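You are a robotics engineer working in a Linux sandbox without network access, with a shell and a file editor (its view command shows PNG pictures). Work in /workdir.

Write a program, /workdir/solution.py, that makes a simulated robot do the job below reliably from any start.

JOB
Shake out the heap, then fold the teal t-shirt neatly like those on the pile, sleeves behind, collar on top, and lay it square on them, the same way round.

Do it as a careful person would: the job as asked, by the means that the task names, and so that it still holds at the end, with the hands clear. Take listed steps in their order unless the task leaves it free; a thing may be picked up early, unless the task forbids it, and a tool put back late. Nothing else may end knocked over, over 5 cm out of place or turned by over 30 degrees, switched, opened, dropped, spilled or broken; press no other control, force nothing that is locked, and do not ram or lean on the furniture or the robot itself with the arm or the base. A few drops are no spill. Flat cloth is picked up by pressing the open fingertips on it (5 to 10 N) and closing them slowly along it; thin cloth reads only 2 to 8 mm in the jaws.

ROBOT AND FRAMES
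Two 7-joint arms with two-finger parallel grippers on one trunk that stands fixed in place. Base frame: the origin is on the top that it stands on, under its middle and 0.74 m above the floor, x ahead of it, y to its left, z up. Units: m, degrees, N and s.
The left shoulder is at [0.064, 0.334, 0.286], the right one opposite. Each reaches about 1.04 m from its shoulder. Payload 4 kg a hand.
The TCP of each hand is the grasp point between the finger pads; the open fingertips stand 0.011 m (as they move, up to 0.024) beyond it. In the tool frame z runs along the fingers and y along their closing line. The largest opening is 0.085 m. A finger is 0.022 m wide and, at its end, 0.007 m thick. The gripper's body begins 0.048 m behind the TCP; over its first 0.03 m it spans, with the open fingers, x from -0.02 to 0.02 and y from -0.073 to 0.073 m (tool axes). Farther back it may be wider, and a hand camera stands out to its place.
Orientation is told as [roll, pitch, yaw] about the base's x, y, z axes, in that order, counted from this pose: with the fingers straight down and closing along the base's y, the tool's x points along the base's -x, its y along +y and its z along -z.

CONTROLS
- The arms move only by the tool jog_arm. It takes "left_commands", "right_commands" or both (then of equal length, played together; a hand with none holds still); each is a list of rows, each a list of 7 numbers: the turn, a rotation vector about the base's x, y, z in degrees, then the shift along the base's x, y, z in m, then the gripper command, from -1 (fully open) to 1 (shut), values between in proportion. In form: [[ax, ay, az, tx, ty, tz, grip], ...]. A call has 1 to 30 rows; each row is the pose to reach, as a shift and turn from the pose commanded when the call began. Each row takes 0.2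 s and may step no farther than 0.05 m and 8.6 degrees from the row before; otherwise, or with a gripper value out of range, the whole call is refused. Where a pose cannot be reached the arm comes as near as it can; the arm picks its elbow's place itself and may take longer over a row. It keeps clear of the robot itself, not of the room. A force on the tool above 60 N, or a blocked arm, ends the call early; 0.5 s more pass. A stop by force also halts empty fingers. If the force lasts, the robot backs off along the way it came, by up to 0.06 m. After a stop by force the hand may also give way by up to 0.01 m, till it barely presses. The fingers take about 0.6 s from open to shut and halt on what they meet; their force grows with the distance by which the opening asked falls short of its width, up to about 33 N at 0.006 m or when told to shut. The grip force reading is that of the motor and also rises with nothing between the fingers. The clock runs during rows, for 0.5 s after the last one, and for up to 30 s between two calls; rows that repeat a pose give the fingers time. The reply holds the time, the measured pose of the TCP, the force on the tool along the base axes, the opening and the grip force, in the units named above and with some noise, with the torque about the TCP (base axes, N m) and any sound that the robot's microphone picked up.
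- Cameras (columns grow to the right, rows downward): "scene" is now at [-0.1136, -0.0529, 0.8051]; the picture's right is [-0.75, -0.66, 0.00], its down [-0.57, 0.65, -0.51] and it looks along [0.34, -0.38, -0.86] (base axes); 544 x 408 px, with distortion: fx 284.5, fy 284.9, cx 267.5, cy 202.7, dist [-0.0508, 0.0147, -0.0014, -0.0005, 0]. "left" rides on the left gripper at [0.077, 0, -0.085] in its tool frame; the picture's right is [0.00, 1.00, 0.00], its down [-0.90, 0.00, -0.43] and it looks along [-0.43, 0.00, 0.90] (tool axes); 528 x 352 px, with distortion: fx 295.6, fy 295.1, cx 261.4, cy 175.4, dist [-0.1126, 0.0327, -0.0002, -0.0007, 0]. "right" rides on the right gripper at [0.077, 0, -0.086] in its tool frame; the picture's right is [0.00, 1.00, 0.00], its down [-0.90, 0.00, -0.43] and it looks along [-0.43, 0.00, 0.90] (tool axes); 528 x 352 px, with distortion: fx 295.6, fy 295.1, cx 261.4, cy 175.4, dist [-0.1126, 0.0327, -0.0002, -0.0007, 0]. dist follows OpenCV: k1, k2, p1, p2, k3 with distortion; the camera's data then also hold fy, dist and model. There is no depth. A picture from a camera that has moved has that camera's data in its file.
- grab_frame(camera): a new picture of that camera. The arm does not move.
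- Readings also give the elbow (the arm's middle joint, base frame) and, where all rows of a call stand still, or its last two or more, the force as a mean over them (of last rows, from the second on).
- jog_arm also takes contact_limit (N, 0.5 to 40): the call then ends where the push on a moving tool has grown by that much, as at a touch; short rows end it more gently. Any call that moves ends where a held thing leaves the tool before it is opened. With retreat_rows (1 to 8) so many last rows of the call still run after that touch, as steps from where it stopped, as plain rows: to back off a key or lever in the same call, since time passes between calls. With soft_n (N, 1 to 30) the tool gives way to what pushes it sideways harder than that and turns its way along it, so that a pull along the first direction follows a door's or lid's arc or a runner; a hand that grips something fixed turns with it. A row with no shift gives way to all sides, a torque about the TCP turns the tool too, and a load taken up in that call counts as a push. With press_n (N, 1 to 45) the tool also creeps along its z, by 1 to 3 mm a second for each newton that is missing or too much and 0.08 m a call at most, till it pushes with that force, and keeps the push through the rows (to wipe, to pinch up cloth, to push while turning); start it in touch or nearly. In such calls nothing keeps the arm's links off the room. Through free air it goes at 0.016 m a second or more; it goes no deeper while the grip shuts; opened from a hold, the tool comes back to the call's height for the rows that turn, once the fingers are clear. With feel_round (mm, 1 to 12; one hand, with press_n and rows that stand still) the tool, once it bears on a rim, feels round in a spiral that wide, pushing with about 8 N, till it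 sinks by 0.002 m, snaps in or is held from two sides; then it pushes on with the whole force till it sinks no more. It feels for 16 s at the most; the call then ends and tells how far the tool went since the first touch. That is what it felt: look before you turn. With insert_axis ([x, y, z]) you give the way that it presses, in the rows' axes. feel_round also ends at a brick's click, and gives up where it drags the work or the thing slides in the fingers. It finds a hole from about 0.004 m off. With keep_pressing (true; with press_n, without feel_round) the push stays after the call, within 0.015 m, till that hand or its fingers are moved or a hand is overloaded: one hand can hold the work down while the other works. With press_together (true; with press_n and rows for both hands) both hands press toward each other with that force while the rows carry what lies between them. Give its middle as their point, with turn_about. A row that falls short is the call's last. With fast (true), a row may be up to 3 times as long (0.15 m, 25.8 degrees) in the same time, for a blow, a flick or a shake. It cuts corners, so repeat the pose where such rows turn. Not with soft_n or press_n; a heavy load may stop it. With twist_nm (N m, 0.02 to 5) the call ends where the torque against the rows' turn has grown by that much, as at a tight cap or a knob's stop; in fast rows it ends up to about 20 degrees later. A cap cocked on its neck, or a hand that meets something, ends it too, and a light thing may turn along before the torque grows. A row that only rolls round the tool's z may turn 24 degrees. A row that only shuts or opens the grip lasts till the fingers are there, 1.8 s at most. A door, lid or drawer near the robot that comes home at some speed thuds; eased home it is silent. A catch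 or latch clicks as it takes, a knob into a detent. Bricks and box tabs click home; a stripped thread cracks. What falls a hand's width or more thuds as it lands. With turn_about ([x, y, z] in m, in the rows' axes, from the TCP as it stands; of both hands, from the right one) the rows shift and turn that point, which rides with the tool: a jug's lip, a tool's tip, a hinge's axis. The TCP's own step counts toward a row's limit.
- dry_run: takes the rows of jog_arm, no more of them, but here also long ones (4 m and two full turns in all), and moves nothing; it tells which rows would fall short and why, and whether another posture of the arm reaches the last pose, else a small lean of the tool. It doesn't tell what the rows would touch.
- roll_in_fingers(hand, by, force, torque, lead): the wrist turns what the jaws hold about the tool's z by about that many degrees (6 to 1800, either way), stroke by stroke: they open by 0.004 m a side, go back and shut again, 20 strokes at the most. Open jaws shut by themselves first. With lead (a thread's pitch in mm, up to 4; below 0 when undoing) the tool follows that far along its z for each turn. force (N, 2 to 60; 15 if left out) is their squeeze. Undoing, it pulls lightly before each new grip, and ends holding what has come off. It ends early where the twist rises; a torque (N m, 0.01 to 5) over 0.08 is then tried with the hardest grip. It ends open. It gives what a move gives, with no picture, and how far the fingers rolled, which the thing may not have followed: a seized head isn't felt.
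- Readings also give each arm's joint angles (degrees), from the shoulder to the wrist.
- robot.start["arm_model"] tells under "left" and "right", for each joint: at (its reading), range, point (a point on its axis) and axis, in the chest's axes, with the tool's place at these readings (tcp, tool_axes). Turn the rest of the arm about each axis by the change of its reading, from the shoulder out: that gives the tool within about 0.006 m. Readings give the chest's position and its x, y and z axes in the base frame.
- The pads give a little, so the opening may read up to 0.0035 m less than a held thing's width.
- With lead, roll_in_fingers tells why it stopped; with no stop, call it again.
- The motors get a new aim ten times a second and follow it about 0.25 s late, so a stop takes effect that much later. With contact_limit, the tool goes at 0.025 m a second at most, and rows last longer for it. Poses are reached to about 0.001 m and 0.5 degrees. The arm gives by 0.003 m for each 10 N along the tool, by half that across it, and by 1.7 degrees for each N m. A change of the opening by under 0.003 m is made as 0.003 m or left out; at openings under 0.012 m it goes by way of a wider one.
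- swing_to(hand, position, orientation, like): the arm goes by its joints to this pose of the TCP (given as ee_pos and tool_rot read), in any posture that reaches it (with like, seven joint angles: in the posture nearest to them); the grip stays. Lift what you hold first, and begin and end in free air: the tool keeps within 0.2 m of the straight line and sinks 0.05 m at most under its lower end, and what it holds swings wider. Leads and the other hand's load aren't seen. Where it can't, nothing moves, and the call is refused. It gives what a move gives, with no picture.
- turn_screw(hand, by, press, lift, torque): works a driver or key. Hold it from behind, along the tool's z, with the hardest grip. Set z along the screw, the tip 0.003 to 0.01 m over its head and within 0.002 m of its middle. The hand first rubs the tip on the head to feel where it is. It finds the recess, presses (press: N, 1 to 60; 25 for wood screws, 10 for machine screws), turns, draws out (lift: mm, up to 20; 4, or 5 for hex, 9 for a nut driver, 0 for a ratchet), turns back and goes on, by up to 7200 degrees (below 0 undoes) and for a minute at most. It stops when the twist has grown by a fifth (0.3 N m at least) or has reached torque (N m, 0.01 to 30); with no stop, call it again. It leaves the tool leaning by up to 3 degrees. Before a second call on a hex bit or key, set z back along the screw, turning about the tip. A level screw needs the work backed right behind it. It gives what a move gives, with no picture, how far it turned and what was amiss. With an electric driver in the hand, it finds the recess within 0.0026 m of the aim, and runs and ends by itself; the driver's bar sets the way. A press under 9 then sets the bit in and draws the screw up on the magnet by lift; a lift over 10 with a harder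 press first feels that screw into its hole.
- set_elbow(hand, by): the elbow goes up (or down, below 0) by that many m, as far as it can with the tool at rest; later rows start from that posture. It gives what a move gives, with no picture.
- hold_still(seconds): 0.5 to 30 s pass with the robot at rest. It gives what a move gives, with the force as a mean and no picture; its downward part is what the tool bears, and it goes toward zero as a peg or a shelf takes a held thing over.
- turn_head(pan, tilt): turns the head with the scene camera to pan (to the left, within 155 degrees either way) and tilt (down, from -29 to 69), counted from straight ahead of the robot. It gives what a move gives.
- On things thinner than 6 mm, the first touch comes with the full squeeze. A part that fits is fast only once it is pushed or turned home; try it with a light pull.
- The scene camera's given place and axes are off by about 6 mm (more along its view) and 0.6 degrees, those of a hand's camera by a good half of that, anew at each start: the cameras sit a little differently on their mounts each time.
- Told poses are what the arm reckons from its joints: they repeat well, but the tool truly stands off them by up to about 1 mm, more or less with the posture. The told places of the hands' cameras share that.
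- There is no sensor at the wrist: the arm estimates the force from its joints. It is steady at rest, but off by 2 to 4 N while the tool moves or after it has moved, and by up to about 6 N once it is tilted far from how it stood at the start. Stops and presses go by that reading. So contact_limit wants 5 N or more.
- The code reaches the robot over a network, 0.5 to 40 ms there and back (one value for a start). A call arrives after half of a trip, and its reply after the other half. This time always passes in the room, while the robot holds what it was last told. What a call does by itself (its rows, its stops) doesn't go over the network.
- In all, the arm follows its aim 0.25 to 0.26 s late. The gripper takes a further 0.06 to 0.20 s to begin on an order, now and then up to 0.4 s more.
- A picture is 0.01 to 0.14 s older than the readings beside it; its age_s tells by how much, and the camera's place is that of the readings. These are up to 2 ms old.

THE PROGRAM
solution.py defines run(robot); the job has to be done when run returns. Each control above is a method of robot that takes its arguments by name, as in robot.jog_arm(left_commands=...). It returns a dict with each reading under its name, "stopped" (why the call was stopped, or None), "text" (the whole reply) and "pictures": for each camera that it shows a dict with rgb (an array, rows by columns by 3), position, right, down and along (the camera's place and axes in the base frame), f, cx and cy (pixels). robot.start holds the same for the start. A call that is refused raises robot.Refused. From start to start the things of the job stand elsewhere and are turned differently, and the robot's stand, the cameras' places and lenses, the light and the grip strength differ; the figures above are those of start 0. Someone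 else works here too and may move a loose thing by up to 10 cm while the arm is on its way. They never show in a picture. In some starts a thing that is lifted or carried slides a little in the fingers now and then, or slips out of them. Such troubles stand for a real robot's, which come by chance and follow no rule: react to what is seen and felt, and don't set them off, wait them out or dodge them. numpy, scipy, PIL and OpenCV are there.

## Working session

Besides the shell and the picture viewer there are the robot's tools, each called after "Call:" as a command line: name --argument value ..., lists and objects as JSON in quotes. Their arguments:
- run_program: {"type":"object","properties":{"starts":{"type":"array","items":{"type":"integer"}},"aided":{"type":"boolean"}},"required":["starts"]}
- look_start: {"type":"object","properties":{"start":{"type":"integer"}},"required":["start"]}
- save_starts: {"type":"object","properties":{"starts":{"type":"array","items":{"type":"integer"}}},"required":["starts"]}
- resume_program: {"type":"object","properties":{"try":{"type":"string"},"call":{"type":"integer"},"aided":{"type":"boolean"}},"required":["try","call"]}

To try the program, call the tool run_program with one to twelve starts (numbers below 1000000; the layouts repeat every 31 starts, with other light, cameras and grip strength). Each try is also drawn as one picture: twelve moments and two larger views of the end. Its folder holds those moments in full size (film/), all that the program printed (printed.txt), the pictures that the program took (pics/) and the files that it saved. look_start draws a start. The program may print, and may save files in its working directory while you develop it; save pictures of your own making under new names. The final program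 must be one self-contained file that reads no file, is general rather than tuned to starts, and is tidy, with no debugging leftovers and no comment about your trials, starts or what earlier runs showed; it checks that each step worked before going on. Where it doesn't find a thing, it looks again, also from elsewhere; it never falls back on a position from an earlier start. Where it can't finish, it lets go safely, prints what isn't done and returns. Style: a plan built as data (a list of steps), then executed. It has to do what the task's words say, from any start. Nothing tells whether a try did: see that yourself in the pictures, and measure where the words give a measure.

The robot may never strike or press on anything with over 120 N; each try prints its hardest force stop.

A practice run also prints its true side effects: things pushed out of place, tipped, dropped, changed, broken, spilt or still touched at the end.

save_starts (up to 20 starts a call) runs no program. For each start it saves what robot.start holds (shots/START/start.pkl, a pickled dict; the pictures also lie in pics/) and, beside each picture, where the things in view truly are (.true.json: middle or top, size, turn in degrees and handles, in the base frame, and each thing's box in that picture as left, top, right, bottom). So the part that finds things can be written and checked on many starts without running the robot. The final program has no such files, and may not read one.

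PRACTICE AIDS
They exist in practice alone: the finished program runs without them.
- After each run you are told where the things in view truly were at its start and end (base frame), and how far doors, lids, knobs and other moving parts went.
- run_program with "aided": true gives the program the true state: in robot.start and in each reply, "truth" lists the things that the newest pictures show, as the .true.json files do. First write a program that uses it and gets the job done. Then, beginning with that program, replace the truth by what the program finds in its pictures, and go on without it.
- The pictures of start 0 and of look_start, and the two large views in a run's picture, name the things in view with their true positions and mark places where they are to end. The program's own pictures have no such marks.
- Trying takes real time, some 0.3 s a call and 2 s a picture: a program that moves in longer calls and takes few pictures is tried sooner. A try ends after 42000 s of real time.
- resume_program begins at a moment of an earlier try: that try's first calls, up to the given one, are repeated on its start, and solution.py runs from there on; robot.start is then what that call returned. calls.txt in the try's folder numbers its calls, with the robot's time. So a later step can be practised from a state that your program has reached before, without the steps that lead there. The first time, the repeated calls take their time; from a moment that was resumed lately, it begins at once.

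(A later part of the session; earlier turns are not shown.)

```bash
cd /workdir; cat src/d_vision.py src/e_routes.py
```

```text
# ---------------------------------------------------------------- seeing

CLOTH_HEIGHT = 0.008        # of a lying edge, as seen from above


def behind_fingers(x, y):
    """Which rays of a hand camera may end on its open fingers."""
    return ((y > 0.10 + 0.6 * np.maximum(np.abs(x) - 0.49, 0))
            & (np.abs(x) > 0.28 + 0.45 * np.maximum(y - 0.28, 0)))


class Picture:
    """A camera's picture, and which of its pixels aren't covered by the robot."""

    def __init__(self, data, balls, radii, on_hand):
        self.data, self.position = data, np.array(data['position'])
        self.axes = np.array([data['right'], data['down'], data['along']]).T
        self.rgb = np.ascontiguousarray(data['rgb']).astype(np.float32)
        height, width = self.rgb.shape[:2]
        self.clear = np.zeros((height, width), np.float32)
        self.clear[2:-2, 2:-2] = 1
        depths = (balls - self.position) @ self.axes[:, 2]
        for pixel, depth, radius in zip(self.pixels(balls), depths, radii):
            if depth > 0.15 and pixel[0] > -9999:
                size = data['f'] * radius / depth
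                cv2.circle(self.clear, (int(pixel[0]), int(pixel[1])), int(1.15 * size), 0, -1)
        if on_hand:
            rows, columns = np.indices((height, width))
            self.clear[behind_fingers((columns - data['cx']) / data['f'],
                                      (rows - data['cy']) / data['f'])] = 0

    def pixels(self, points):
        data, local = self.data, (points - self.position) @ self.axes
        x, y = np.moveaxis(local[..., :2] / np.maximum(local[..., 2:], 1e-3), -1, 0)
        k1, k2, p1, p2, k3 = data.get('dist', np.zeros(5))
        r = x * x + y * y
        grown = 1 + r * (k1 + r * (k2 + r * k3))
        u = data['f'] * (x * grown + 2 * p1 * x * y + p2 * (r + 2 * x * x)) + data['cx']
        v = data.get('fy', data['f']) * (y * grown + p1 * (r + 2 * y * y) + 2 * p2 * x * y) + data['cy']
        return np.where((r < 2.2)[..., None], np.stack([u, v], -1), -9999).astype(np.float32)


class TopView:
    """A picture redrawn from above on a level plane, in a frame's rows (s) and columns (t)."""

    def __init__(self, picture, frame, height=CLOTH_HEIGHT, half=0.42, cell=0.002):
        self.picture, self.frame, self.height, self.cell = picture, frame, height, cell
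        self.ticks = np.arange(-half, half, cell)
        self.xy = frame.at(self.ticks[:, None], self.ticks[None, :])
        pixels = picture.pixels(lifted(self.xy, height))
        self.rgb = cv2.remap(picture.rgb, pixels, None, cv2.INTER_LINEAR)
        self.clear = cv2.remap(picture.clear, pixels, None, cv2.INTER_NEAREST) > 0
        self.inside = cv2.remap(np.ones_like(picture.clear), pixels, None, cv2.INTER_LINEAR) > 0.99
        red, green, blue = np.moveaxis(np.log(cv2.GaussianBlur(self.rgb, (0, 0), 0.8) + 6), -1, 0)
        self.green_over_red, self.green_over_blue = green - red, green - blue

    def morph(self, mask, operation, radius):
        size = 2 * max(1, round(radius / self.cell)) + 1
        disc = cv2.getStructuringElement(cv2.MORPH_ELLIPSE, (size, size))
        return cv2.morphologyEx(mask.astype(np.uint8), operation, disc) > 0

    @cached_property
    def teal(self):
        """Cells of the shirts' colour, cut halfway between that and what lies around it."""
        cool = (self.green_over_red > 0.3) & (np.abs(self.green_over_blue) < 0.4) & self.inside
        core = self.morph(cool, cv2.MORPH_ERODE, 0.012)
        if not core.any():
            return core
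        depth, hue = np.median(self.green_over_red[core]), np.median(self.green_over_blue[core])
        near = np.abs(self.green_over_blue - hue) < 0.3
        teal = (self.green_over_red > max(0.4 * depth, 0.2)) & near & self.inside
        return self.morph(teal, cv2.MORPH_OPEN, 0.004)

    @cached_property
    def cloth(self):
        """Teal cells, the print's blue, purple, red and green ones, and all that they enclose."""
        over_red, over_blue = self.green_over_red, self.green_over_blue
        vivid = ((over_blue < -0.3) | (over_red < -0.45) & (over_blue < 0.2)
                 | (over_red > 0.6) & (over_blue > 0.25))
        vivid = self.morph(vivid & self.clear, cv2.MORPH_OPEN, 0.004)
        vivid &= self.morph(self.teal, cv2.MORPH_DILATE, 0.025)
        return ndimage.binary_fill_holes(self.morph(self.teal | vivid, cv2.MORPH_CLOSE, 0.004))

    @cached_property
    def printed(self):
        return self.morph(self.cloth & ~self.teal & self.clear, cv2.MORPH_OPEN, 0.008)

    @cached_property
    def lower_print(self):
        """The print's blue, purple and red dots, which nothing on the table looks like."""
        return self.morph(self.printed & (self.green_over_blue < 0.2), cv2.MORPH_OPEN, 0.006)

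    def pieces(self, mask, least=0.002):
        """The connected parts of a mask that have some area, largest first."""
        labels, _ = ndimage.label(mask)
        areas = np.bincount(labels.ravel())[1:] * self.cell ** 2
        return [labels == i + 1 for i in np.argsort(-areas) if areas[i] > least]

    def garments(self):
        """The cloth, parted into the things that it makes up even if they touch; largest first."""
        cores, count = ndimage.label(self.morph(self.cloth, cv2.MORPH_ERODE, 0.04))
        joined_up, _ = ndimage.label(self.cloth)
        nearest = cores[tuple(ndimage.distance_transform_edt(
            cores == 0, return_distances=False, return_indices=True))]
        parts = [(nearest == i) & np.isin(joined_up, joined_up[cores == i])
                 for i in range(1, count + 1)]
        return sorted(parts, key=lambda part: -part.sum())

    def area(self, mask):
        return mask.sum() * self.cell ** 2

    def places_at(self, height):
        """Where the rays through the cells meet another level."""
        eye = self.picture.position
        return eye[:2] + (self.xy - eye[:2]) * (eye[2] - height) / (eye[2] - self.height)

    def covered_by(self, box, margin):
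        """The cells that a box stands on or hides."""
        return np.any([box.outside(self.places_at(z)) < margin
                       for z in (self.height, box.top / 2, box.top)], 0)

    def printed_anew(self, earlier):
        """The print, but for what an earlier view shows of it in the same place and colour."""
        places = self.places_at(earlier.height)
        same = earlier.sample(earlier.printed, places)
        for now, then in ((self.green_over_red, earlier.green_over_red),
                          (self.green_over_blue, earlier.green_over_blue)):
            same &= np.abs(now - earlier.sample(then, places)) < 0.4
        same = self.morph(self.morph(same, cv2.MORPH_OPEN, 0.006), cv2.MORPH_DILATE, 0.01)
        return self.morph(self.printed & ~same, cv2.MORPH_OPEN, 0.006)

    def outline(self, mask):
        """The edge of a mask's largest part, anticlockwise, about a cell from point to point."""
        contours, _ = cv2.findContours(mask.astype(np.uint8), cv2.RETR_EXTERNAL, cv2.CHAIN_APPROX_NONE)
        columns, rows = max(contours, key=cv2.contourArea)[:, 0].T
        points = ndimage.gaussian_filter1d(self.xy[rows, columns], 1.2, axis=0, mode='wrap')
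        x, y = points.T
        return points if (x * np.roll(y, -1) - y * np.roll(x, -1)).sum() > 0 else points[::-1]

    def sample(self, mask, xy):
        index = np.round((np.stack(self.frame.of(xy)) - self.ticks[0]) / self.cell).astype(int)
        return mask[tuple(np.clip(index, 0, len(self.ticks) - 1))]


@dataclass
class Corner:
    point: np.ndarray
    inward: np.ndarray
    angle: float


def corners(outline, reach=11):
    """The outward corners of an outline."""
    before, after = (unit(np.roll(outline, shift, 0) - outline) for shift in (reach, -reach))
    angle = (bearing(before) - bearing(after)) % 360
    sharp = (angle == ndimage.minimum_filter1d(angle, 2 * reach, mode='wrap')) & (angle < 150)
    return [Corner(outline[i], unit(before[i] + after[i]), angle[i]) for i in np.flatnonzero(sharp)]


def fit_box(outline, angle, swing=10):
    """The rectangle round an outline, turned from the given angle till the sides run along it."""
    def crookedness(way):
        s, t = Frame(np.zeros(2), way).of(outline)
        total = 0.0
        for along, across in ((s, t), (t, s)):
            middle = np.abs(across - (across.max() + across.min()) / 2) < 0.38 * np.ptp(across)
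            high = along > (along.max() + along.min()) / 2
            total += sum(((side - side.mean()) ** 2).sum()
                         for side in (along[middle & ~high], along[middle & high]) if len(side))
        return total
    frame = Frame(np.zeros(2), min(angle + np.arange(-swing, swing + 0.1, 0.5), key=crookedness))
    low, high = np.percentile(frame.of(outline), (0.5, 99.5), axis=1)
    return Box(frame.at(*(low + high) / 2), frame.angle, *(high - low))


def table_edges(picture, angle):
    """The rectangle at this angle whose edges best part the wooden top from the floor."""
    view = TopView(picture, Frame(np.zeros(2), angle), 0.0, half=1.1, cell=0.005)
    red_less, blue_less = view.green_over_red, view.green_over_blue
    yellow = blue_less + 1.5 * red_less
    teal = view.morph((red_less > 0.45) & view.inside, cv2.MORPH_OPEN, 0.01)
    ring = (view.morph(teal, cv2.MORPH_DILATE, 0.05) & ~view.morph(teal, cv2.MORPH_DILATE, 0.015)
            & view.inside)
    wood = np.percentile(blue_less[ring], 80)
    wooden = (blue_less > wood - 0.22) & (red_less < 0.12) & view.inside
    beyond = view.inside & (red_less < 0.15)
    steps = {}
    for axis, sign in itertools.product((0, 1), (-1, 1)):
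        def moved(image, cells):
            return np.roll(image, sign * cells, axis)
        step = (moved(yellow, 2) + moved(yellow, 3) - moved(yellow, -2) - moved(yellow, -3)) / 2
        step = np.clip(step, -0.12, 0.12) * (
            moved(wooden, 2) & moved(wooden, 3) & moved(beyond, -2) & moved(beyond, -3)
            & (moved(blue_less, -2) > wood / 3))
        steps[axis, sign] = step.T if axis else step
    cells, middle = np.argwhere(teal), len(view.ticks) // 2
    cells = cells[np.abs(cells - np.median(cells, 0)).max(1) < 72]
    inner_low = np.minimum(np.percentile(cells, 3, axis=0), middle - 12).astype(int)
    inner_high = np.maximum(np.percentile(cells, 97, axis=0) - 4, middle + 12).astype(int)
    low, high, support = np.maximum(inner_low - 32, 0), inner_high + 16, np.zeros((2, 2))
    for axis in (0, 1) * 3:
        down, up = (steps[axis, sign][:, low[1 - axis]:high[1 - axis]].sum(1) for sign in (-1, 1))
        low[axis] = 5 + np.argmax(down[5:inner_low[axis]])
        high[axis] = inner_high[axis] + np.argmax(up[inner_high[axis]:-5])
        support[:, axis] = down[low[axis]], up[high[axis]]
    ends = view.ticks[np.array([low, high])]
    unseen = support.argmin()           # the far end of the table is out of sight
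    ends.flat[unseen] = -0.27 if unseen < 2 else 0.27
    return (support.sum() - support.min(),
            Box(view.frame.at(*ends.mean(0)), angle, *(ends[1] - ends[0])))


def find_table(picture):
    def best(angles):
        return max((table_edges(picture, angle) for angle in angles), key=lambda pair: pair[0])[1]
    return best(best(np.arange(-44, 46, 2.0)).angle + np.arange(-1.5, 1.6, 0.5))


def farthest(values, places, place):
    """The most of an outline's positive values at a place across it; NaN where it has a gap."""
    near = (np.abs(places - place) < 0.004) & (values > 0.03)
    return values[near].max() if near.any() else np.nan


def level_of(first, second, xy):
    """The height at which two pictures agree best about what lies at some places."""
    def mismatch(height):
        colours = [cv2.remap(picture.rgb, picture.pixels(lifted(xy[None], height)), None, cv2.INTER_LINEAR)[0]
                   for picture in (first, second)]
        hues = [colour / (colour.sum(-1, keepdims=True) + 1) for colour in colours]
        return (hues[0] - hues[1]).var(0).sum()
    return min(np.arange(0.0, 0.12, 0.001), key=mismatch)


# ---------------------------------------------------------------- routes
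# A flat shirt's frame has its origin at the neck, with s running to the hem.

SHIRT_LENGTH, BODY_HALF, SLEEVE_HALF = 0.43, 0.16, 0.195
SLEEVE_AT = 0.11                            # s of the sleeves' tips
HEM_HOLD, SLEEVE_HOLD = 0.305, 0.43         # between the hands, with the cloth taut
EASIEST = np.array([0.42, 0.0])             # the middle of what both hands reach
PINCH_GAP = 0.045
TIP_HEIGHT = 0.03                           # of the TCP, with the fingertips just clear


class Tune:
    side_lean, side_rise, side_open, side_z, side_sweep = 35, 0.05, 0.022, 0.012, 0.03
    side_gap, side_inset, side_pull, tip_inset = 0.042, 0.005, 0.005, 0.022
    hem_gap, hem_inset, lay_lean = 0.045, 0.005, 30
    half_lean, half_rise, half_gap, half_inset, half_t, half_at = 0, 0.09, 0.045, 0.015, 0.07, 0.24
    half_sweep, half_z, half_wider = 0.035, 0.022, 0.0
    carry_inset, carry_gap, carry_lean, carry_apart, carry_z = 0.005, 0.06, 40, 0.0, 0.042


def ground(pile, xy, margin=0.0):
    return pile.top if np.min(pile.outside(xy)) < margin else 0.0


def fingertips(xy, yaw, gap):
    return Frame(xy, yaw).at(0.0, np.array([-1, 1]) * (gap / 2 + 0.004))


def on_one_level(pile, xy, inward, gap):
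    """A pinch, moved along its closing line till it doesn't straddle the pile's edge."""
    for shift in sorted(np.arange(-0.01, 0.045, 0.005), key=abs):
        beside = pile.outside(fingertips(xy + shift * inward, bearing(inward) + 90, gap))
        if (beside > 0.016).all() or (beside < 0).all():
            return xy + shift * inward
    return xy


def pinch_keys(pile, xy, yaw, gap=PINCH_GAP, slack=0.0, thickness=0.0):
    low = ground(pile, fingertips(xy, yaw, gap), 0.012) + thickness + TIP_HEIGHT
    return [Key(lifted(xy, z), yaw, gap, freedom='pinch', slack=slack)
            for z in (max(HOVER, low + 0.12), low)]


def release_keys(last, gap, away=(0.0, 0.0)):
    opened = replace(last, gap=gap)
    return [opened] + [replace(opened, point=last.point + lifted(away, z))
                       for z in (0.0, HOVER - TIP_HEIGHT)]


def hold_keys(holds, step=0.045):
    """Keys for both hands from rows of middle x, y, z, the way faced and the hands' distance."""
    keys = {hand: [] for hand in HANDS}
    for *middle, facing, distance in holds:
        for hand, side in zip(HANDS, (0.5, -0.5)):
            point = middle + lifted(side * distance * heading(facing + 90), 0.0)
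            keys[hand].append(Key(point, facing + 90, step=step))
    return keys


def blend(start, goal):
    """Holds that lead from one to another in short strides, turning the short way."""
    change = np.array(goal, float) - start
    change[3] = wrap(change[3])
    count = int(max(norm(change[:3]) / 0.16, abs(change[3]) / 40)) + 1
    return [start + change * (i + 1) / count for i in range(count)]


def joined(*parts):
    return {hand: [key for part in parts for key in part[hand]] for hand in parts[0]}


@dataclass
class Lay:
    """Laying a hanging shirt down along a frame, from where its low end first touches."""
    frame: Frame
    forward: bool       # whether the hands move the way that they face
    drop: float         # how far the shirt hangs down
    run: float          # how far the hands travel
    width: float        # between the hands
    narrowed: float     # the most of that at the end
    height: float       # at which they let go
    cost: float = 0.0

    def facing(self):
        return self.frame.angle + (0 if self.forward else 180)

    def lift_keys(self, grips, pile, gap, slack):
        """Pinch two points (the left hand's first) and raise the shirt by them till it hangs."""
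        line = grips[0] - grips[1]
        raised = np.array([*np.mean(grips, 0), 0.15, bearing(line) - 90, norm(line)])
        hang = [*self.frame.at(0.13), self.drop + 0.045, self.facing(), norm(line)]
        pinches = {hand: pinch_keys(pile, xy, bearing(line), gap, slack)
                   for hand, xy in zip(HANDS, grips)}
        rising = {hand: [replace(track[0], slack=0.7 * slack)]
                  for hand, track in hold_keys([raised]).items()}
        return joined(pinches, rising, hold_keys(blend(raised, hang)))

    def lay_keys(self, pile, near=0.0):
        facing = near + wrap(self.facing() - near)
        holds = [[*self.frame.at(0.0), self.drop + 0.04, facing, self.width]]
        for share in (0, 0.25, 0.5, 0.77, 1):
            height = (self.drop + 0.01) * (1 - share) + self.height * share ** 3
            width = self.width - max(self.width - self.narrowed, 0) * share ** 3
            holds.append([*self.frame.at(share * self.run), height, facing, width])
        keys = hold_keys(holds, step=0.04)
        for track in keys.values():
            for key in track:
                key.point[2] = max(key.point[2], ground(pile, key.point[:2], 0.03) + 0.035)
            ahead = heading(self.frame.angle) * (Tune.lay_lean > 0)
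            track[-2].lean, track[-1].lean = 0.5 * Tune.lay_lean * ahead, Tune.lay_lean * ahead
            track += release_keys(track[-1], 0.03, 0.025 * ahead)
        return keys

    def route(self, grips, pile, gap, slack):
        """The whole way from the pinch to letting go, and how many of its keys are the lift."""
        lift = self.lift_keys(grips, pile, gap, slack)
        keys = joined(lift, self.lay_keys(pile, lift['left'][-1].yaw - 90))
        return solve(keys, pile), len(lift['left'])


def arch_keys(pile, first, goal, thickness, rise, lean, sweep):
    """Carry an edge over in an arch from a key, and let it go with the wrist leaning ahead."""
    start, keys = first.point[:2], []
    ahead, last = unit(goal - start), ground(pile, goal, 0.025) + thickness + TIP_HEIGHT
    for share, up in ((0.08, 0.45), (0.3, 0.88), (0.55, 1.0), (0.82, 0.62), (1, 0)):
        z = first.point[2] + np.sqrt(share) * (last - first.point[2]) + up * rise
        keys.append(Key(lifted(start + share * (goal - start), z), first.yaw,
                        lean=share * lean * ahead, step=0.03))
    return keys + release_keys(keys[-1], Tune.side_open, sweep * ahead)


def side_tracks(flat, side, edges, creases, pile):
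    """Fold a side onto the back by its sleeve and its hem corner, given as (s, distance out)."""
    tracks, gap, inward = [], Tune.side_gap, heading(flat.angle - 90 * side)
    for (s, out), crease, pull in zip(edges, creases, (-1, 1)):
        start = on_one_level(pile, flat.at(s, side * (out - Tune.side_inset)), inward, gap)
        goal = flat.at(s + pull * Tune.side_pull, side * (2 * crease + gap) - flat.of(start)[1])
        keys = pinch_keys(pile, start, flat.angle, gap)
        tracks.append(keys + arch_keys(pile, keys[-1], goal, Tune.side_z, Tune.side_rise,
                                       Tune.side_lean, Tune.side_sweep))
    return tracks


def half_tracks(flat, shoulders, pile, onto_pile):
    """Fold the collar half onto the hem half by the shoulders, given as (s, t).

    A hem half that lies on the pile is first drawn back till the fold meets the pile's edge.
    """
    tracks, gap = [], Tune.half_gap
    for s, t in shoulders:
        grip, wider = s + Tune.half_inset, np.sign(t) * Tune.half_wider
        keys = pinch_keys(pile, flat.at(grip, t), flat.angle + 90, gap)
        if onto_pile:
            free = pile.length + 0.006 - grip - gap / 2
            yaw = keys[0].yaw + wrap(pile.angle - flat.angle)
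            back = pile.at(0.085 - pile.length / 2 - free, t)
            keys += [Key(lifted(flat.at(grip + 0.02, t), pile.top + 0.12), yaw, step=0.03),
                     Key(lifted(back, pile.top + 0.185), yaw, step=0.02)]
            goal, rise = pile.at(free + 0.032 - pile.length / 2, t + wider), 0.03
        else:
            goal = flat.at(2 * (Tune.half_at + 0.016) - grip - gap, t + wider)
            rise = Tune.half_rise
        tracks.append(keys + arch_keys(pile, keys[-1], goal, Tune.half_z, rise, Tune.half_lean,
                                       Tune.half_sweep))
    return tracks


def carry_tracks(folded, apart, pile):
    """Lift the folded shirt by its fold and draw it over the pile, collar end first."""
    length, along = folded.length, heading(folded.angle)
    grip = folded.at(Tune.carry_inset - length / 2)
    base, top = ground(pile, grip, 0.01), length + pile.top + 0.06
    raised = np.array([*(grip + 0.7 * length * along), top, folded.angle, apart])
    holds = [np.array([*(grip + 0.15 * length * along), base + 0.45 * length, folded.angle, apart]), raised]
    holds += blend(raised, [*pile.at(pile.length / 2 + 0.025), top, pile.angle, apart])
    end = Tune.carry_inset - pile.length / 2
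    for s, z in ((pile.length / 2, length - 0.01), (0.0, 0.62 * length), (end + 0.03, 0.075),
                 (end, Tune.carry_z)):
        holds.append([*pile.at(s), pile.top + z, holds[-1][3], apart])
    tracks = []
    for hand, side in zip(HANDS[:2 if apart else 1], (0.5, -0.5)):
        keys = pinch_keys(pile, grip + side * apart * heading(folded.angle + 90), folded.angle + 90,
                          Tune.carry_gap, thickness=0.012)
        keys += [replace(key, step=0.03) for key in hold_keys(holds)[hand]]
        for key, share in zip(keys[-3:], (0.4, 0.8, 1)):
            key.lean = -share * Tune.carry_lean * heading(pile.angle)
        tracks.append(keys + release_keys(keys[-1], 0.025, -0.03 * heading(pile.angle)))
    return tracks


# ---------------------------------------------------------------- where to lay the shirt

def mirrored(points):
    return np.array([(s, side * t) for s, t in points for side in (1, -1)])


NECK_AT = 0.035                             # from where the hands start to lay it
FLAT_EDGE = np.array([(0, 0.055), (0.04, 0.13), (0.11, 0.215), (0.17, 0.2), (0.22, 0.16),
                      (0.29, 0.16), (0.36, 0.16), (0.42, 0.16)]) + [NECK_AT, 0]
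FLAT_GRIPS = mirrored([(0.03, 0.07), (0.11, 0.215), (0.4, 0.15), (0.43, 0.07)]) + [NECK_AT, 0]
SHAKEN_RUN, SHAKEN_END = 0.29, 0.34         # the hands' way, and their distance at its end
SHAKEN_EDGE = np.array([(0.0, 0.15), (0.04, 0.16), (0.12, 0.16), (0.2, 0.16), (SHAKEN_RUN, 0.17)])
SHAKEN_GRIPS = mirrored([(0.05, 0.13)])


class Places:
    """Frames all over the table, in rows that follow the pile, with what speaks against each."""

    def __init__(self, table, pile, edge, grips, forward, turn):
        ticks = np.arange(-45, 46) * 0.02
        origins = pile.at(ticks[:, None], ticks[None, :]).reshape(-1, 2)
        origins = origins[(table.outside(origins) < 0.02) & (origins[:, 0] > 0) & (norm(origins) < 0.8)]
        angles = wrap(pile.angle + np.arange(0, 360, 10))
        self.origins = np.repeat(origins, len(angles), 0)
        self.angles = np.tile(angles, len(origins))
        middle = Frame(self.origins, self.angles).at(edge[:, 0].mean())
        askew = np.abs(wrap(self.angles + (0 if forward else 180) - 0.5 * bearing(middle)))
        keep = (askew < turn) & (table.outside(middle) < -0.1) & (middle[:, 0] > 0.1)
        self.origins, self.angles = self.origins[keep], self.angles[keep]
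        self.cloth, held = self.points(mirrored(np.vstack([edge, edge[1::2] / [1, 3]]))), self.points(grips)
        reach = np.stack([norm(held - SHOULDER[hand][:2]) for hand in HANDS])
        s, t = Frame(self.origins[:, None], self.angles[:, None]).of(POSTS[:, :2])
        beside = np.max([np.abs(t) - np.interp(s, *edge.T), edge[0, 0] - s, s - edge[-1, 0]], 0)
        self.cost = ((askew[keep] / 70) ** 2 + (norm(middle[keep] - EASIEST) / 0.3) ** 2
                     + ramp(table.outside(self.cloth), -0.04, 0.04).sum(-1)
                     + 2 * ramp(beside - POSTS[:, 2], 0.05, -0.01).sum(-1)
                     + (ramp(reach, 0.3, 0.13) + ramp(reach, 0.55, 0.75)).min(0).sum(-1)
                     + 0.3 * ramp(reach, 0.6, 0.95).max(0).sum(-1)
                     + ramp(norm(held[..., None, :] - POSTS[:, :2]) - POSTS[:, 2], 0.13, 0.05).sum((-1, -2)))

    def points(self, local):
        return Frame(self.origins[:, None], self.angles[:, None]).at(*local.T)

    def best(self, count, apart):
        """Some of the cheapest frames that aren't much alike, with their costs."""
        cost, found = self.cost.copy(), []
        while len(found) < count and np.isfinite(cost).any():
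            i = cost.argmin()
            found.append((Frame(self.origins[i], self.angles[i]), cost[i]))
            cost[(norm(self.origins - self.origins[i]) < apart)
                 & (np.abs(wrap(self.angles - self.angles[i])) < 15)] = np.inf
        return found


def cheapest(candidates, cost_of):
    """The candidate with the least sum of its given and its worked out cost."""
    best, least = None, np.inf
    for candidate, cost in candidates:
        if cost + 2.5 < least:
            cost += cost_of(candidate, least - cost)
            if cost < least:
                best, least = candidate, cost
    return best, least


def frames_over_pile(pile):
    """Frames that put the hem half on the pile, with costs for being short of square on it."""
    frames = []
    for short, aside, turn in itertools.product((0.045, 0.025, 0.005, -0.015), (0.0, 0.012), (0, -4, 4, -8, 8)):
        hem = Frame(pile.at(pile.length / 2 - short, 0.0), pile.angle + turn)
        for side in {np.sign(aside), -np.sign(aside)}:
            frames.append((Frame(hem.at(-SHIRT_LENGTH, side * aside), hem.angle),
                           8 + ((0.045 - short) / 0.025) ** 2 + (aside / 0.008) ** 2 + (turn / 2) ** 2))
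    return frames


def plan_flat_lay(table, pile, forward):
    """Where to fold: clear of the pile if there is room, else with the hem half square on it."""
    def lay_at(frame):
        return Lay(frame, forward, SHIRT_LENGTH, SHIRT_LENGTH, HEM_HOLD, np.inf, 0.035)

    def effort(frame, enough):
        cost = solve(lay_at(frame).lay_keys(pile), pile).cost
        flat = Frame(frame.at(NECK_AT), frame.angle)
        onto_pile = pile.outside(flat.at(0.3)) < 0
        shoulders = [(0.02, Tune.half_t), (0.02, -Tune.half_t)]
        for tracks in [half_tracks(flat, shoulders, pile, onto_pile)] + [
                side_tracks(flat, side, [(SLEEVE_AT, 0.21), (0.39, 0.155)], [0.08, 0.095], pile)
                for side in (1, -1)]:
            if cost < enough:
                cost += 0.5 * solve_either(tracks, pile).cost
        return cost

    places = Places(table, pile, FLAT_EDGE, FLAT_GRIPS, forward, 85)
    places.cost += ramp(pile.outside(places.cloth).min(-1), 0.05, 0.02)
    frame, cost = cheapest(places.best(8, 0.03), effort)
    if forward and cost > 2 * TOO_HARD:
        def near_posts(frame):
            return ramp(norm(frame.at(*FLAT_GRIPS.T)[:, None] - POSTS[:, :2]) - POSTS[:, 2], 0.07, 0.01).sum()
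        over = sorted(((frame, cost + 2 * near_posts(frame)) for frame, cost in frames_over_pile(pile)),
                      key=lambda pair: pair[1])
        frame, cost = min((frame, cost), cheapest(over[:14], effort), key=lambda pair: pair[1])
    return frame and replace(lay_at(frame), cost=cost)


def spreads(grips, front, flat_lays, pile, gap):
    """The ways to take a hem by two grips and lay the shirt face down, and their costs."""
    options, homes = [], np.array([SHOULDER[hand][:2] for hand in HANDS])
    for order in sorted((grips, grips[::-1]), key=lambda order: (norm(order - homes) ** 2).sum()):
        lay = flat_lays[bool(heading(bearing(order[0] - order[1]) - 90) @ front > 0)]
        if lay and lay.cost < min([option[0] for option in options] + [4 * TOO_HARD]):
            route, count = lay.route(order, pile, gap, 20)
            options.append((route.cost + lay.cost, lay, route, count))
    return min(options, key=lambda option: option[0], default=(np.inf, None, None, 0))


def plan_shaken_lay(table, pile, flat_lays):
    """Where to lay the shaken shirt so that its hem can be taken, whichever side is up."""
    candidates = []
    for forward in (True, False):
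        places = Places(table, pile, SHAKEN_EDGE, SHAKEN_GRIPS, forward, 110)
        hem = places.points(mirrored([(0.04, 0.16), (0.04, 0.08), (0.04, 0.0)])[:-1])
        ends = places.points(mirrored([(SHAKEN_RUN, SHAKEN_END / 2)])[::1 if forward else -1])
        reach = norm(ends - np.array([SHOULDER[hand][:2] for hand in HANDS]))
        places.cost += (ramp(pile.outside(hem), 0.09, 0.045).sum(-1)
                        + ramp(table.outside(hem), -0.06, 0.0).sum(-1)
                        + 0.4 * (pile.outside(places.cloth) < 0.04).sum(-1)
                        + 2 * (ramp(reach, 0.3, 0.13) + ramp(reach, 0.6, 0.8)).sum(-1))
        candidates += [(Lay(frame, forward, 0.31, SHAKEN_RUN, SLEEVE_HOLD, SHAKEN_END, 0.06), cost)
                       for frame, cost in places.best(14, 0.1)]
    least = min(lay.cost for lay in flat_lays.values() if lay)

    def effort(lay, enough):
        cost = solve(lay.lay_keys(pile), pile).cost
        for front in heading(lay.frame.angle + np.array([0, 180])):
            if cost < enough:
                cost += 0.5 * (spreads(lay.frame.at(*SHAKEN_GRIPS.T), front, flat_lays, pile,
                                       PINCH_GAP)[0] - least)
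        return cost

    lay, cost = cheapest(sorted(candidates, key=lambda pair: pair[1]), effort)
    return lay and replace(lay, cost=cost)
```

```bash
cd /workdir; cat src/f_steps.py src/g_plan.py src/z_dev.py src/v5.py src/build.sh
```

```text
# ---------------------------------------------------------------- the steps

STRETCH_FORCE = 5.0
SHAKE = [(0.1, -0.03), (-0.01, 0.005)] * 2 + [(0.0, 0.0)] * 3       # out and up, row by row
MOVED = 0.03
PRINT_AREA = 0.002                          # of the print on a folded shirt, at the least
FRONT_AREA = 0.0008                         # this much of its lower dots shows that the front is up


def ring(middle, radius):
    return middle + radius * heading(np.arange(0, 360, 30))


def bounds(points, margin):
    """Points round a cloud of points, a margin out from it."""
    ways = heading(np.arange(0, 360, 30))
    return points[(points @ ways.T).argmax(0)] + margin * ways


class Job:
    """What is known of the scene, and the steps that the plan is made of."""

    def __init__(self, robot):
        self.rig = Rig(robot)
        self.table = self.pile = self.pile_view = None
        self.around = None          # points round the shirt, as last seen or laid
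        self.shaken_lay = None      # where to lay it once it is shaken out
        self.flat_lays = {}         # where to lay it for folding, going forward or not
        self.view = None            # the newest view from above
        self.laid = None            # the frame along which the shirt was last laid
        self.flat = None            # the shirt's own frame, once it lies flat
        self.outline = None         # its edge, but for what the pile confuses
        self.on_pile = False        # whether its hem half lies on the pile
        self.deeper = 0.0           # how much farther in to pinch, after a miss

    # ---- looking

    def look(self, points, angle=0.0, height=CLOTH_HEIGHT, shun=None):
        hand = self.rig.stand_over(points, shun)
        middle = (points.min(0) + points.max(0)) / 2
        self.view = TopView(self.rig.picture(hand), Frame(middle, angle), height)
        return self.view, hand

    def survey(self):
        """Find the table and all teal cloth with the head's camera; gives points round the cloth."""
        rig = self.rig
        pan, tilt = rig.state['head pan, tilt']
        for turn in (None, 0, 50, -50, 100, -100):
            if turn is not None:
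                rig.travel({hand: rig.rests(hand)[-1] for hand in HANDS})
                rig.call('turn_head', pan=float(np.clip(pan + turn, -150, 150)), tilt=tilt)
            picture = rig.picture('scene')
            view = TopView(picture, Frame(np.zeros(2), 0.0), 0.02, half=1.0, cell=0.005)
            cloth = np.any([np.zeros_like(view.clear)] + view.pieces(view.teal), 0)
            if view.area(cloth) > 0.025 and norm(np.ptp(view.xy[cloth], axis=0)) > 0.3:
                self.table = self.table or find_table(picture)
                return bounds(view.xy[cloth], 0.04)
        raise Trouble("I can't see the heap and the pile")

    def pile_in(self, view, near):
        """The filled outline and the print of the printed, oblong thing nearest to a place."""
        found = [(norm(view.xy[whole].mean(0) - near), whole, whole & view.printed)
                 for whole in view.garments()
                 if view.area(whole & view.printed) > PRINT_AREA and view.area(whole) < 0.075]
        if not found:
            raise Trouble("I can't make out the pile", 'find')
        return min(found, key=lambda thing: thing[0])[1:]

    def measure_pile(self, near):
        """Find the pile's edges from above, and its height from how its print shifts."""
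        rig = self.rig
        view, hand = self.look(ring(near, 0.19), height=0.04)
        whole, printed = self.pile_in(view, near)
        if self.pile is None:
            goals = {each: rig.pose(each) for each in HANDS}
            across = lifted(heading(goals[hand][3] + 90), 0.0)
            shifted = [goals[hand] + np.r_[way * across, 0, 0, 0] for way in (0.11, -0.11)]
            goals[hand] = min(shifted, key=lambda pose: Arm(hand, pose).strain() + Arm(hand, pose).crowding(
                Arm(other_hand(hand), goals[other_hand(hand)]).balls))
            rig.travel(goals)
            top = level_of(view.picture, rig.picture(hand), view.xy[view.morph(printed, cv2.MORPH_DILATE, 0.008)])
        else:
            top = self.pile.top
        view = TopView(view.picture, view.frame, 0.7 * top)
        whole, printed = self.pile_in(view, near)
        to_collar = view.xy[whole].mean(0) - view.xy[printed].mean(0)
        self.pile = rig.pile = replace(fit_box(view.outline(whole), bearing(to_collar), 20), top=top)
        self.pile_view = TopView(view.picture, self.pile, top, half=0.16)

    def shirt_in(self, view):
        """The loose shirt's cells, print included, and those of its print."""
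        pile = view.covered_by(self.pile, 0.012)
        parts = [part for part in view.pieces(view.cloth) if view.area(part & ~pile) > 0.004]
        if not parts:
            raise Trouble("I can't see the shirt", 'find')
        return parts[0], parts[0] & view.printed_anew(self.pile_view) & view.lower_print

    def look_at_shirt(self, angle=0.0, height=CLOTH_HEIGHT):
        """A view of the whole shirt, taken anew from elsewhere if some of it is hidden."""
        shun = None
        for _ in range(3):
            view, hand = self.look(self.around, angle, height, shun)
            shirt, printed = self.shirt_in(view)
            loose = shirt & ~view.covered_by(self.pile, 0.012)
            self.around = bounds(view.xy[loose], 0.03)
            rim = view.morph(loose, cv2.MORPH_DILATE, 0.006) & ~view.morph(shirt, cv2.MORPH_DILATE, 0.002)
            if (~view.clear[rim]).mean() < 0.15:
                break
            shun = hand if shun is None else None
        outline = view.outline(shirt)
        self.outline = outline[~view.sample(view.covered_by(self.pile, 0.01), outline)]
        return view, shirt, printed

    def out(self, side, station):
        """How far the flat shirt's edge lies from its axis."""
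        s, t = self.flat.of(self.outline)
        return farthest(side * t, s, station)

    def centre(self, stations):
        """Set the shirt's frame at its collar, midway between its sides."""
        for _ in range(2):
            self.flat = Frame(self.flat.at(self.flat.of(self.outline)[0].min()), self.flat.angle)
            middles = np.array([(self.out(1, s) - self.out(-1, s)) / 2 for s in stations])
            s, t = stations[np.isfinite(middles)], middles[np.isfinite(middles)]
            if len(s) < 2:
                raise Trouble("I can't make out the shirt's sides", 'shake')
            slope = np.mean((s - s.mean()) * t) / (s.var() + 0.001)
            self.flat = Frame(self.flat.at(0.0, t.mean() - slope * s.mean()),
                              self.flat.angle + np.degrees(np.arctan(slope)))

    def hem_corner(self, side):
        s, t = self.flat.of(self.outline)
        corner = np.argmax(np.where(side * t > 0.1, s + side * t, -1))
        return s[corner], side * t[corner]

    def shift_under(self, hand, xy):
        """By about how much the cloth round a point lies otherwise than in the last view."""
        then = self.view
        now = TopView(self.rig.picture(hand), Frame(xy, 0.0), then.height, half=0.1)
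        seen = now.clear & then.sample(then.clear & ~then.covered_by(self.pile, 0.02), now.xy)
        differ = (now.teal != then.sample(then.teal, now.xy)) & seen & ~now.covered_by(self.pile, 0.02)
        return 2 * now.cell * ndimage.distance_transform_edt(differ)[norm(now.xy - xy) < 0.04].max()

    def free_corners(self, view, shirt):
        beside = ~view.covered_by(self.pile, 0.02)
        return [corner for corner in corners(view.outline(shirt)) if view.sample(beside, corner.point)]

    # ---- handling

    def hold(self):
        """The middle between the hands, the way that they face and their distance."""
        left, right = (self.rig.pose(hand)[:3] for hand in HANDS)
        return np.array([*(left + right) / 2, bearing(left - right) - 90, norm(left - right)])

    def route_on(self, keys):
        """A route that goes on from where the hands are, with the cameras on the same sides."""
        for hand, track in keys.items():
            pose = self.rig.pose(hand)
            turn = 180 * round((pose[3] - track[0].yaw) / 180)
            here = Key(pose[:3], pose[3], lean=pose[4:], freedom='fixed')
            keys[hand] = [here] + [replace(key, yaw=key.yaw + turn) for key in track]
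        return solve(keys, self.pile, turns=(0,))

    def stretch(self, most):
        """Draw the hands apart till the cloth is taut; gives the hold."""
        hold = self.hold()
        self.rig.play(self.rig.rows(self.route_on(hold_keys([[*hold[:4], most]])), 1),
                      contact_limit=STRETCH_FORCE)
        if not all(self.rig.holds(hand) for hand in HANDS):
            raise Trouble('the shirt slipped out as it was drawn taut')
        return self.hold()

    def shake(self, hold, slack):
        rows, frame = {}, Frame(np.zeros(2), hold[3])
        way = np.sign(frame.of(EASIEST - hold[:2])[0]) or 1.0
        for hand, inward in zip(HANDS, (-slack / 2, slack / 2)):
            moves = [lifted(frame.at(way * out, inward), up) for out, up in SHAKE]
            rows[hand] = np.r_[self.rig.pose(hand), 0] + np.pad(moves, ((0, 0), (0, 4)))
        self.rig.arrive(rows, fast=True)

    def grasp(self, route, firm=True):
        """Go over a route's pinches, see that the cloth is still there and take it."""
        self.rig.approach(route)
        for hand, keys in route.keys.items():
            if self.shift_under(hand, keys[1].point[:2]) > MOVED:
                raise Trouble('the shirt has been moved', 'find')
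        self.rig.pinch(route, firm)

    def shake_and_lay(self, lay, route, lift_count):
        """Pick the shirt up by two points, draw it taut, shake it and lay it down."""
        rig = self.rig
        self.grasp(route)
        self.laid = lay.frame
        self.around = bounds(lay.frame.at(*mirrored(FLAT_EDGE * [lay.run / SHIRT_LENGTH, 1]).T), 0.04)
        rig.follow(route, 2, lift_count)
        rig.raise_elbows()
        hold = self.stretch(lay.width + 0.1)
        self.shake(hold, 0.012)
        lay = replace(lay, width=hold[4] - 0.008)
        rig.follow(self.route_on(lay.lay_keys(self.pile, hold[3])), 1)
        return hold[4]

    def run_tracks(self, tracks, firm=True):
        route = solve_either(tracks, self.pile)
        self.grasp(route, firm)
        self.rig.follow(route, 2)

    def let_go(self):
        """Put down what the hands hold, open them and raise them clear of the cloth."""
        rig = self.rig
        holding = [hand for hand in HANDS if rig.holds(hand)]
        keys = {}
        for hand in HANDS:
            pose = rig.pose(hand)
            here = Key(pose[:3], pose[3], max(rig.gap[hand], 0.035), pose[4:])
            keys[hand] = [replace(here, point=lifted(pose[:2], max(pose[2], HOVER)))] * 4
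            if hand in holding:
                low = replace(here, point=lifted(pose[:2], min(pose[2], 0.1)), gap=0.0)
                keys[hand] = [low] + release_keys(low, 0.035)
        rig.play(rig.rows(self.route_on(keys), 1))
        if holding:
            self.around = ring(np.mean([rig.pose(hand)[:2] for hand in holding], 0), 0.3)

    # ---- steps

    def get_ready(self):
        self.rig.travel({hand: self.rig.rests(hand)[2] for hand in HANDS})

    def find(self):
        cloth = self.survey()
        view, _ = self.look(cloth, height=0.03)
        whole, _ = self.pile_in(view, self.pile.origin if self.pile else view.frame.origin)
        self.measure_pile(view.xy[whole].mean(0))
        self.around = bounds(view.xy[self.shirt_in(view)[0] & ~view.covered_by(self.pile, 0.025)], 0.04)
        self.flat_lays = {forward: plan_flat_lay(self.table, self.pile, forward) for forward in (True, False)}
        self.shaken_lay = plan_shaken_lay(self.table, self.pile, self.flat_lays)

    def shake_out(self):
        view, shirt, _ = self.look_at_shirt()
        lay = self.shaken_lay
        pairs = sorted(itertools.combinations(self.free_corners(view, shirt), 2),
                       key=lambda pair: -norm(pair[0].point - pair[1].point))
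        grips = np.array([corner.point + (Tune.tip_inset + self.deeper) * corner.inward for corner in pairs[0]])
        route, count = min((lay.route(order, self.pile, PINCH_GAP, 60) for order in (grips, grips[::-1])),
                           key=lambda option: option[0].cost)
        self.shake_and_lay(lay, route, count)

    def spread(self):
        view, shirt, printed = self.look_at_shirt(self.laid.angle)
        s, t = self.laid.of(self.outline)
        low = s < s.min() + 0.12
        hem = np.array([self.outline[low][np.argmax(side * t[low] - 1.3 * s[low])] for side in (1, -1)])
        if not 0.25 < norm(hem[0] - hem[1]) < 0.35:
            raise Trouble("the hem doesn't lie out straight", 'shake')
        across = unit(hem[0] - hem[1])
        inward = heading(bearing(across) - 90)
        grips = hem + (Tune.hem_inset + self.deeper) * inward + np.outer([-0.022, 0.022], across)
        front = inward if view.area(printed) > FRONT_AREA else -inward
        _, lay, route, count = spreads(grips, front, self.flat_lays, self.pile, Tune.hem_gap)
        self.shake_and_lay(lay, route, count)
        self.flat, self.laid = lay.frame, Frame(lay.frame.at(lay.run), lay.frame.angle + 180)

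    def measure_flat(self):
        view, shirt, printed = self.look_at_shirt(self.flat.angle)
        self.centre(np.r_[0.012, 0.02, np.arange(0.23, 0.39, 0.02)])
        self.on_pile = self.pile.outside(self.flat.at(0.3)) < 0
        length = np.mean([self.hem_corner(side)[0] for side in (1, -1)])
        widths = np.array([self.out(1, s) + self.out(-1, s) for s in (0.06, 0.12, 0.25, 0.3, 0.36)])
        if length < 0.38 - 0.03 * self.on_pile or (widths + 0.04 * self.on_pile < [0.22, 0.31, 0.27, 0.27, 0.26]).any():
            raise Trouble("the shirt doesn't lie flat", 'spread')
        if view.area(printed) > FRONT_AREA:
            raise Trouble('the shirt lies face up', 'spread')

    def fold_side(self, side):
        flat, half = self.flat, self.pile.width / 2
        hem_at = self.hem_corner(side)[0] - 0.018
        if self.on_pile:
            hem_at = min(hem_at, flat.of(self.pile.at(self.pile.length / 2))[0] - 0.015)
        stations, edges = (SLEEVE_AT, hem_at), []
        for station in stations:
            outs = np.arange(0.12, np.nan_to_num(self.out(side, station), nan=0.13), 0.001)
            edges.append((station, max(outs[self.table.outside(flat.at(station, side * outs)) < -0.018], default=0.12) - self.deeper))
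        if self.on_pile:
            middles = np.array([flat.of(self.pile.at(self.pile.of(flat.at(s))[0]))[1] for s in stations])
            creases = half + side * middles * [0, 1] - ([0.018, 0.004] if side > 0 else [0.026, 0.028])
        elif side > 0:
            creases = half - np.array([0.016, -0.004])
        else:
            opposite = np.array([self.out(1, SLEEVE_AT), self.out(1, hem_at - 0.02)])
            creases = np.where(np.abs(opposite - half) < 0.035, 2 * half - opposite, half - np.array([0, 0.016])) - [0.016, -0.002]
        self.run_tracks(side_tracks(flat, side, edges, creases, self.pile), firm=False)
        self.look_at_shirt(self.flat.angle)

    def fold_half(self):
        self.centre(np.arange(0.05, 0.39, 0.02))
        s, t = self.flat.of(self.outline)
        shoulders = []
        for side in (1, -1):
            out = min(Tune.half_t, np.nan_to_num(self.out(side, 0.05), nan=1) - 0.014)
            shoulders.append((s[np.abs(t - side * out) < 0.003].min() + self.deeper, side * out))
        self.run_tracks(half_tracks(self.flat, shoulders, self.pile, self.on_pile))
        self.around = ring(self.pile.origin if self.on_pile else self.flat.at(0.34), 0.17)

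    def lay_on_pile(self):
        if self.on_pile:
            return
        view, shirt, _ = self.look_at_shirt(self.flat.angle, 0.018)
        whole = min(view.garments(), key=lambda part: norm(view.xy[part].mean(0) - self.flat.at(0.34)))
        folded = fit_box(view.outline(whole), self.flat.angle)
        s, t = folded.of(view.xy[whole])
        fold = s[np.abs(t - t.mean()) < 0.05].min() + self.deeper
        folded = replace(folded, origin=folded.at(fold + folded.length / 2, t.mean()))
        self.run_tracks(carry_tracks(folded, Tune.carry_apart, self.pile))

    def check(self):
        self.look(ring(self.pile.origin, 0.17), self.pile.angle, self.pile.top + 0.02)



# ---------------------------------------------------------------- the plan

@dataclass
class Step:
    name: str
    aim: str
    action: object
    fallback: str       # the step to go back to, unless the trouble names another
    arguments: tuple = ()


PLAN = [
    Step('ready', 'bring the arms into their working posture', Job.get_ready, 'find'),
    Step('find', 'find the heap and the pile', Job.find, 'find'),
    Step('shake', 'shake out the heap', Job.shake_out, 'shake'),
    Step('spread', 'lay the shirt out face down', Job.spread, 'shake'),
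    Step('measure', 'see that it lies flat', Job.measure_flat, 'spread'),
    Step('left side', 'fold one side and its sleeve onto the back', Job.fold_side, 'measure', (1,)),
    Step('right side', 'fold the other side onto the back', Job.fold_side, 'right side', (-1,)),
    Step('half', 'fold it in half, collar on top', Job.fold_half, 'half'),
    Step('stack', 'lay it square on the pile', Job.lay_on_pile, 'stack'),
    Step('check', 'see that it lies square on the pile', Job.check, 'check'),
]
MOST_SETBACKS = 2


def run(robot):
    job, names = Job(robot), [step.name for step in PLAN]
    index = setbacks = 0
    while index < len(PLAN):
        step = PLAN[index]
        try:
            step.action(job, *step.arguments)
            index, job.deeper = index + 1, 0.0
        except Trouble as trouble:
            job.let_go()
            setbacks += 1
            if setbacks > MOST_SETBACKS:
                print(f'Giving up, as {trouble}. Not done:', '; '.join(s.aim for s in PLAN[index:]))
                return
            if isinstance(trouble, Missed):
                job.deeper += 0.012
            else:
                index = names.index(trouble.then or step.fallback)

# ================================================================ DEV
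import time, traceback
_LOG=open('log.txt','w',buffering=1); _T0=time.time(); _JOB=[None]; _N=[0]; _STEP=['']
def _r(x):
    if isinstance(x,np.ndarray): return np.round(x,3).tolist()
    if isinstance(x,(float,np.floating)): return round(float(x),3)
    return x
def log(*a):
    t=_JOB[0].rig.state['time_s'] if _JOB[0] else 0
    print('%6.1f %5.0f'%(t,time.time()-_T0),*[_r(x) for x in a],file=_LOG)
def _hands(rig):
    return ' '.join('%s w%.4f g%.0f z%.3f F%s'%(h[0],rig.state[h+'_width'],rig.state[h+'_gripper_force'],rig.state[h+'_ee_pos'][2],rig.state[h+'_contact_force']) for h in HANDS)
_call=Rig.call
def _call2(self,name,**a):
    try: out=_call(self,name,**a)
    except Trouble as e: log('   REFUSED',name,a.get('hand'),_r(np.array(a.get('position',0))),str(e)[:260]); raise
    if out.get('stopped'): log('   STOP',name,out['stopped'][:120])
    for l in out.get('text','').split('\n'):
        if name!='set_elbow' and 'out of reach' in l or 'sound' in l or 'heard' in l or 'short' in l: log('   NOTE',l[:200])
    if name=='set_elbow' or name=='swing_to' and self.elbow_drift(a['hand'])>0.03: log('  ',name,a['hand'],self.elbow_drift(a['hand']),self.state[a['hand']+'_joint angles'])
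    if name=='jog_arm':
        for h in HANDS:
            e=norm(Arm(h,self.pose(h)).elbow-self.state[h+'_elbow'])
            if e>0.13 and h+'_commands' in a: log('   elbow off',h,e,'twist',round(float(Arm(h,self.pose(h)).twist)),self.state[h+'_joint angles'])
    if name=='grab_frame' and self.state.get(a['camera']+'_ee_pos',[0,0,1])[2]>0.22:
        for t in out.get('truth') or []:
            if t['name']=='teal t-shirt': log('   truth own',t['own_corners'],'neck',t['neck'],'top',t['top_z'],'open',t['lies_open'],*(['corners',t['corners']] if _STEP[0] in ('stack','check') else []))
    return out
Rig.call=_call2
def _after(cls,name,f):
    g=getattr(cls,name)
    def w(self,*a,**k):
        out=g(self,*a,**k); f(self,out,*a,**k); return out
    setattr(cls,name,w)
_after(Rig,'work_fingers',lambda s,o,*a,**k:log('   fingers',_hands(s)))
_after(Job,'stretch',lambda s,o,*a:log('   taut',o[4],_hands(s.rig)))
_after(Job,'measure_pile',lambda s,o,*a:log('   pile',s.pile.origin,s.pile.angle,s.pile.length,s.pile.width,s.pile.top))
_ct=carry_tracks
def carry_tracks(f,*a): log('   folded',f.origin,f.angle,f.length,f.width); return _ct(f,*a)
_app=Rig.approach
def _app2(self,route):
    log('   route %.1f'%route.cost,*['%s at %s yaw %.0f lean %.0f/%.0f'%(h[0],_r(p[1,:2]),p[1,3],norm(p[1,4:]),norm(p[:,4:]).max()) for h,p in route.poses.items()])
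    if _JOB[0] is not None and getattr(_JOB[0],'_view',None) is not None:
        v,name=_JOB[0]._view; im=cv2.imread(name)
        if im is not None:
            for h,p in route.poses.items():
                def px(xy): return tuple(int(round((v.ticks[-1]-c)/v.cell)) for c in v.frame.of(xy)[::-1])
                d=0.022*heading(p[1,3]+90); cv2.line(im,px(p[1,:2]-d),px(p[1,:2]+d),(0,0,255) if h=='left' else (255,0,255),1)
                cv2.circle(im,px(p[1,:2]),2,(0,0,255),-1)
            cv2.imwrite(name,im)
    return _app(self,route)
Rig.approach=_app2
def _saved(job,out,*a,**k):
    v=out[0]; _N[0]+=1; name='v%02d_%s.png'%(_N[0],_STEP[0].replace(' ',''))
    im=v.rgb[...,::-1].astype(np.uint8).copy(); im[~v.clear]//=2
    if job.pile is not None: im[(np.abs(job.pile.outside(v.xy))<0.001)&(np.indices(im.shape[:2]).sum(0)%6<2)]=(0,255,255)
    cv2.imwrite(name,im[::-1,::-1]); job._view=(v,name); log('   look',name,out[1],'eye',v.picture.position)
_after(Job,'look',_saved)
def _widths(job,*a,**k):
    s,t=job.flat.of(job.outline)
    log('   outline s',s.min(),s.max(),' '.join('%.2f:%.0f/%.0f'%(st,-1000*job.out(-1,st),1000*job.out(1,st)) for st in (0.03,0.06,0.12,0.18,0.24,0.3,0.36,0.4)))
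_after(Job,'fold_side',_widths); _after(Job,'centre',_widths)
_after(Job,'shift_under',lambda s,o,*a:log('   shift',a[0],o))
for _s in PLAN:
    def _mk(st):
        def act(job,*a):
            _JOB[0]=job; _STEP[0]=st.name; log('STEP',st.name)
            try: return getattr(job,name)(*a)
            except Trouble as e: log('TROUBLE',e,'->',e.then,_hands(job.rig)); raise
            except Exception: log(traceback.format_exc()); raise
        name=st.action.__name__; return act
    _s.action=_mk(_s)
_IDS=@IDS@
def which(robot):
    t=[t for t in robot.start.get('truth') or [] if 'folded' in t['name']]
    if not t: return -1
    return min(_IDS,key=lambda s:np.abs(np.array(_IDS[s])-t[0]['centre'][:2]).sum())
_run=run
def run(robot):
    if 'variant' in globals(): variant(which(robot))
    _run(robot); log('END')
def _aim(job,*a,**k):
    log('   lays',{k:(_r(v.frame.origin),_r(v.frame.angle),v.forward,_r(v.cost)) for k,v in dict(job.flat_lays,shaken=job.shaken_lay).items() if v})
_after(Job,'find',_aim)
_V={5:dict(half_inset=0.012),
    8:dict(half_inset=0.012,carry_apart=0.14,carry_gap=0.045),
    13:dict(half_inset=0.004,half_gap=0.036,carry_inset=-0.005,carry_gap=0.045),
    17:dict(half_inset=0.004,half_t=0.076,half_rise=0.12,carry_apart=0.15,carry_gap=0.045,carry_inset=0.0),
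    27:dict(half_inset=0.02,half_rise=0.12,half_wider=0.005,carry_lean=20,carry_gap=0.075,carry_inset=0.0),
    20:dict(half_inset=0.012,half_wider=0.005,half_sweep=0.02,carry_apart=0.13,carry_gap=0.06,carry_lean=20),
    0:dict(half_inset=0.012,half_t=0.076,carry_lean=55),
    14:dict(half_inset=0.012,half_lean=15,carry_z=0.05,carry_inset=0.015),
    1:dict(half_inset=0.012),26:dict(half_inset=0.012),16:dict(half_inset=0.02),21:dict(half_inset=0.004)}
def variant(s):
    d=_V.get(s,{})
    for k,x in d.items(): setattr(Tune,k,x)
    log('variant',s,d)
#!/bin/bash
# build.sh            -> clean solution.py ; build.sh dev [variant.py] -> with logging
cd /workdir/src
cat a_head.py b_arm.py c_robot.py d_vision.py e_routes.py f_steps.py g_plan.py > /tmp/sol.py
if [ "$1" = dev ]; then
python3 - "$2" <<'P'
import sys
ids=open('/workdir/dev/piles.py').read().split('\n')[0][4:]
open('/tmp/sol.py','a').write(open('z_dev.py').read().replace('@IDS@',ids)+(open(sys.argv[1]).read() if sys.argv[1] else ''))
P
fi
cp /tmp/sol.py ../solution.py; python3 -m py_compile ../solution.py && wc -l ../solution.py; rm -rf ../__pycache__
```

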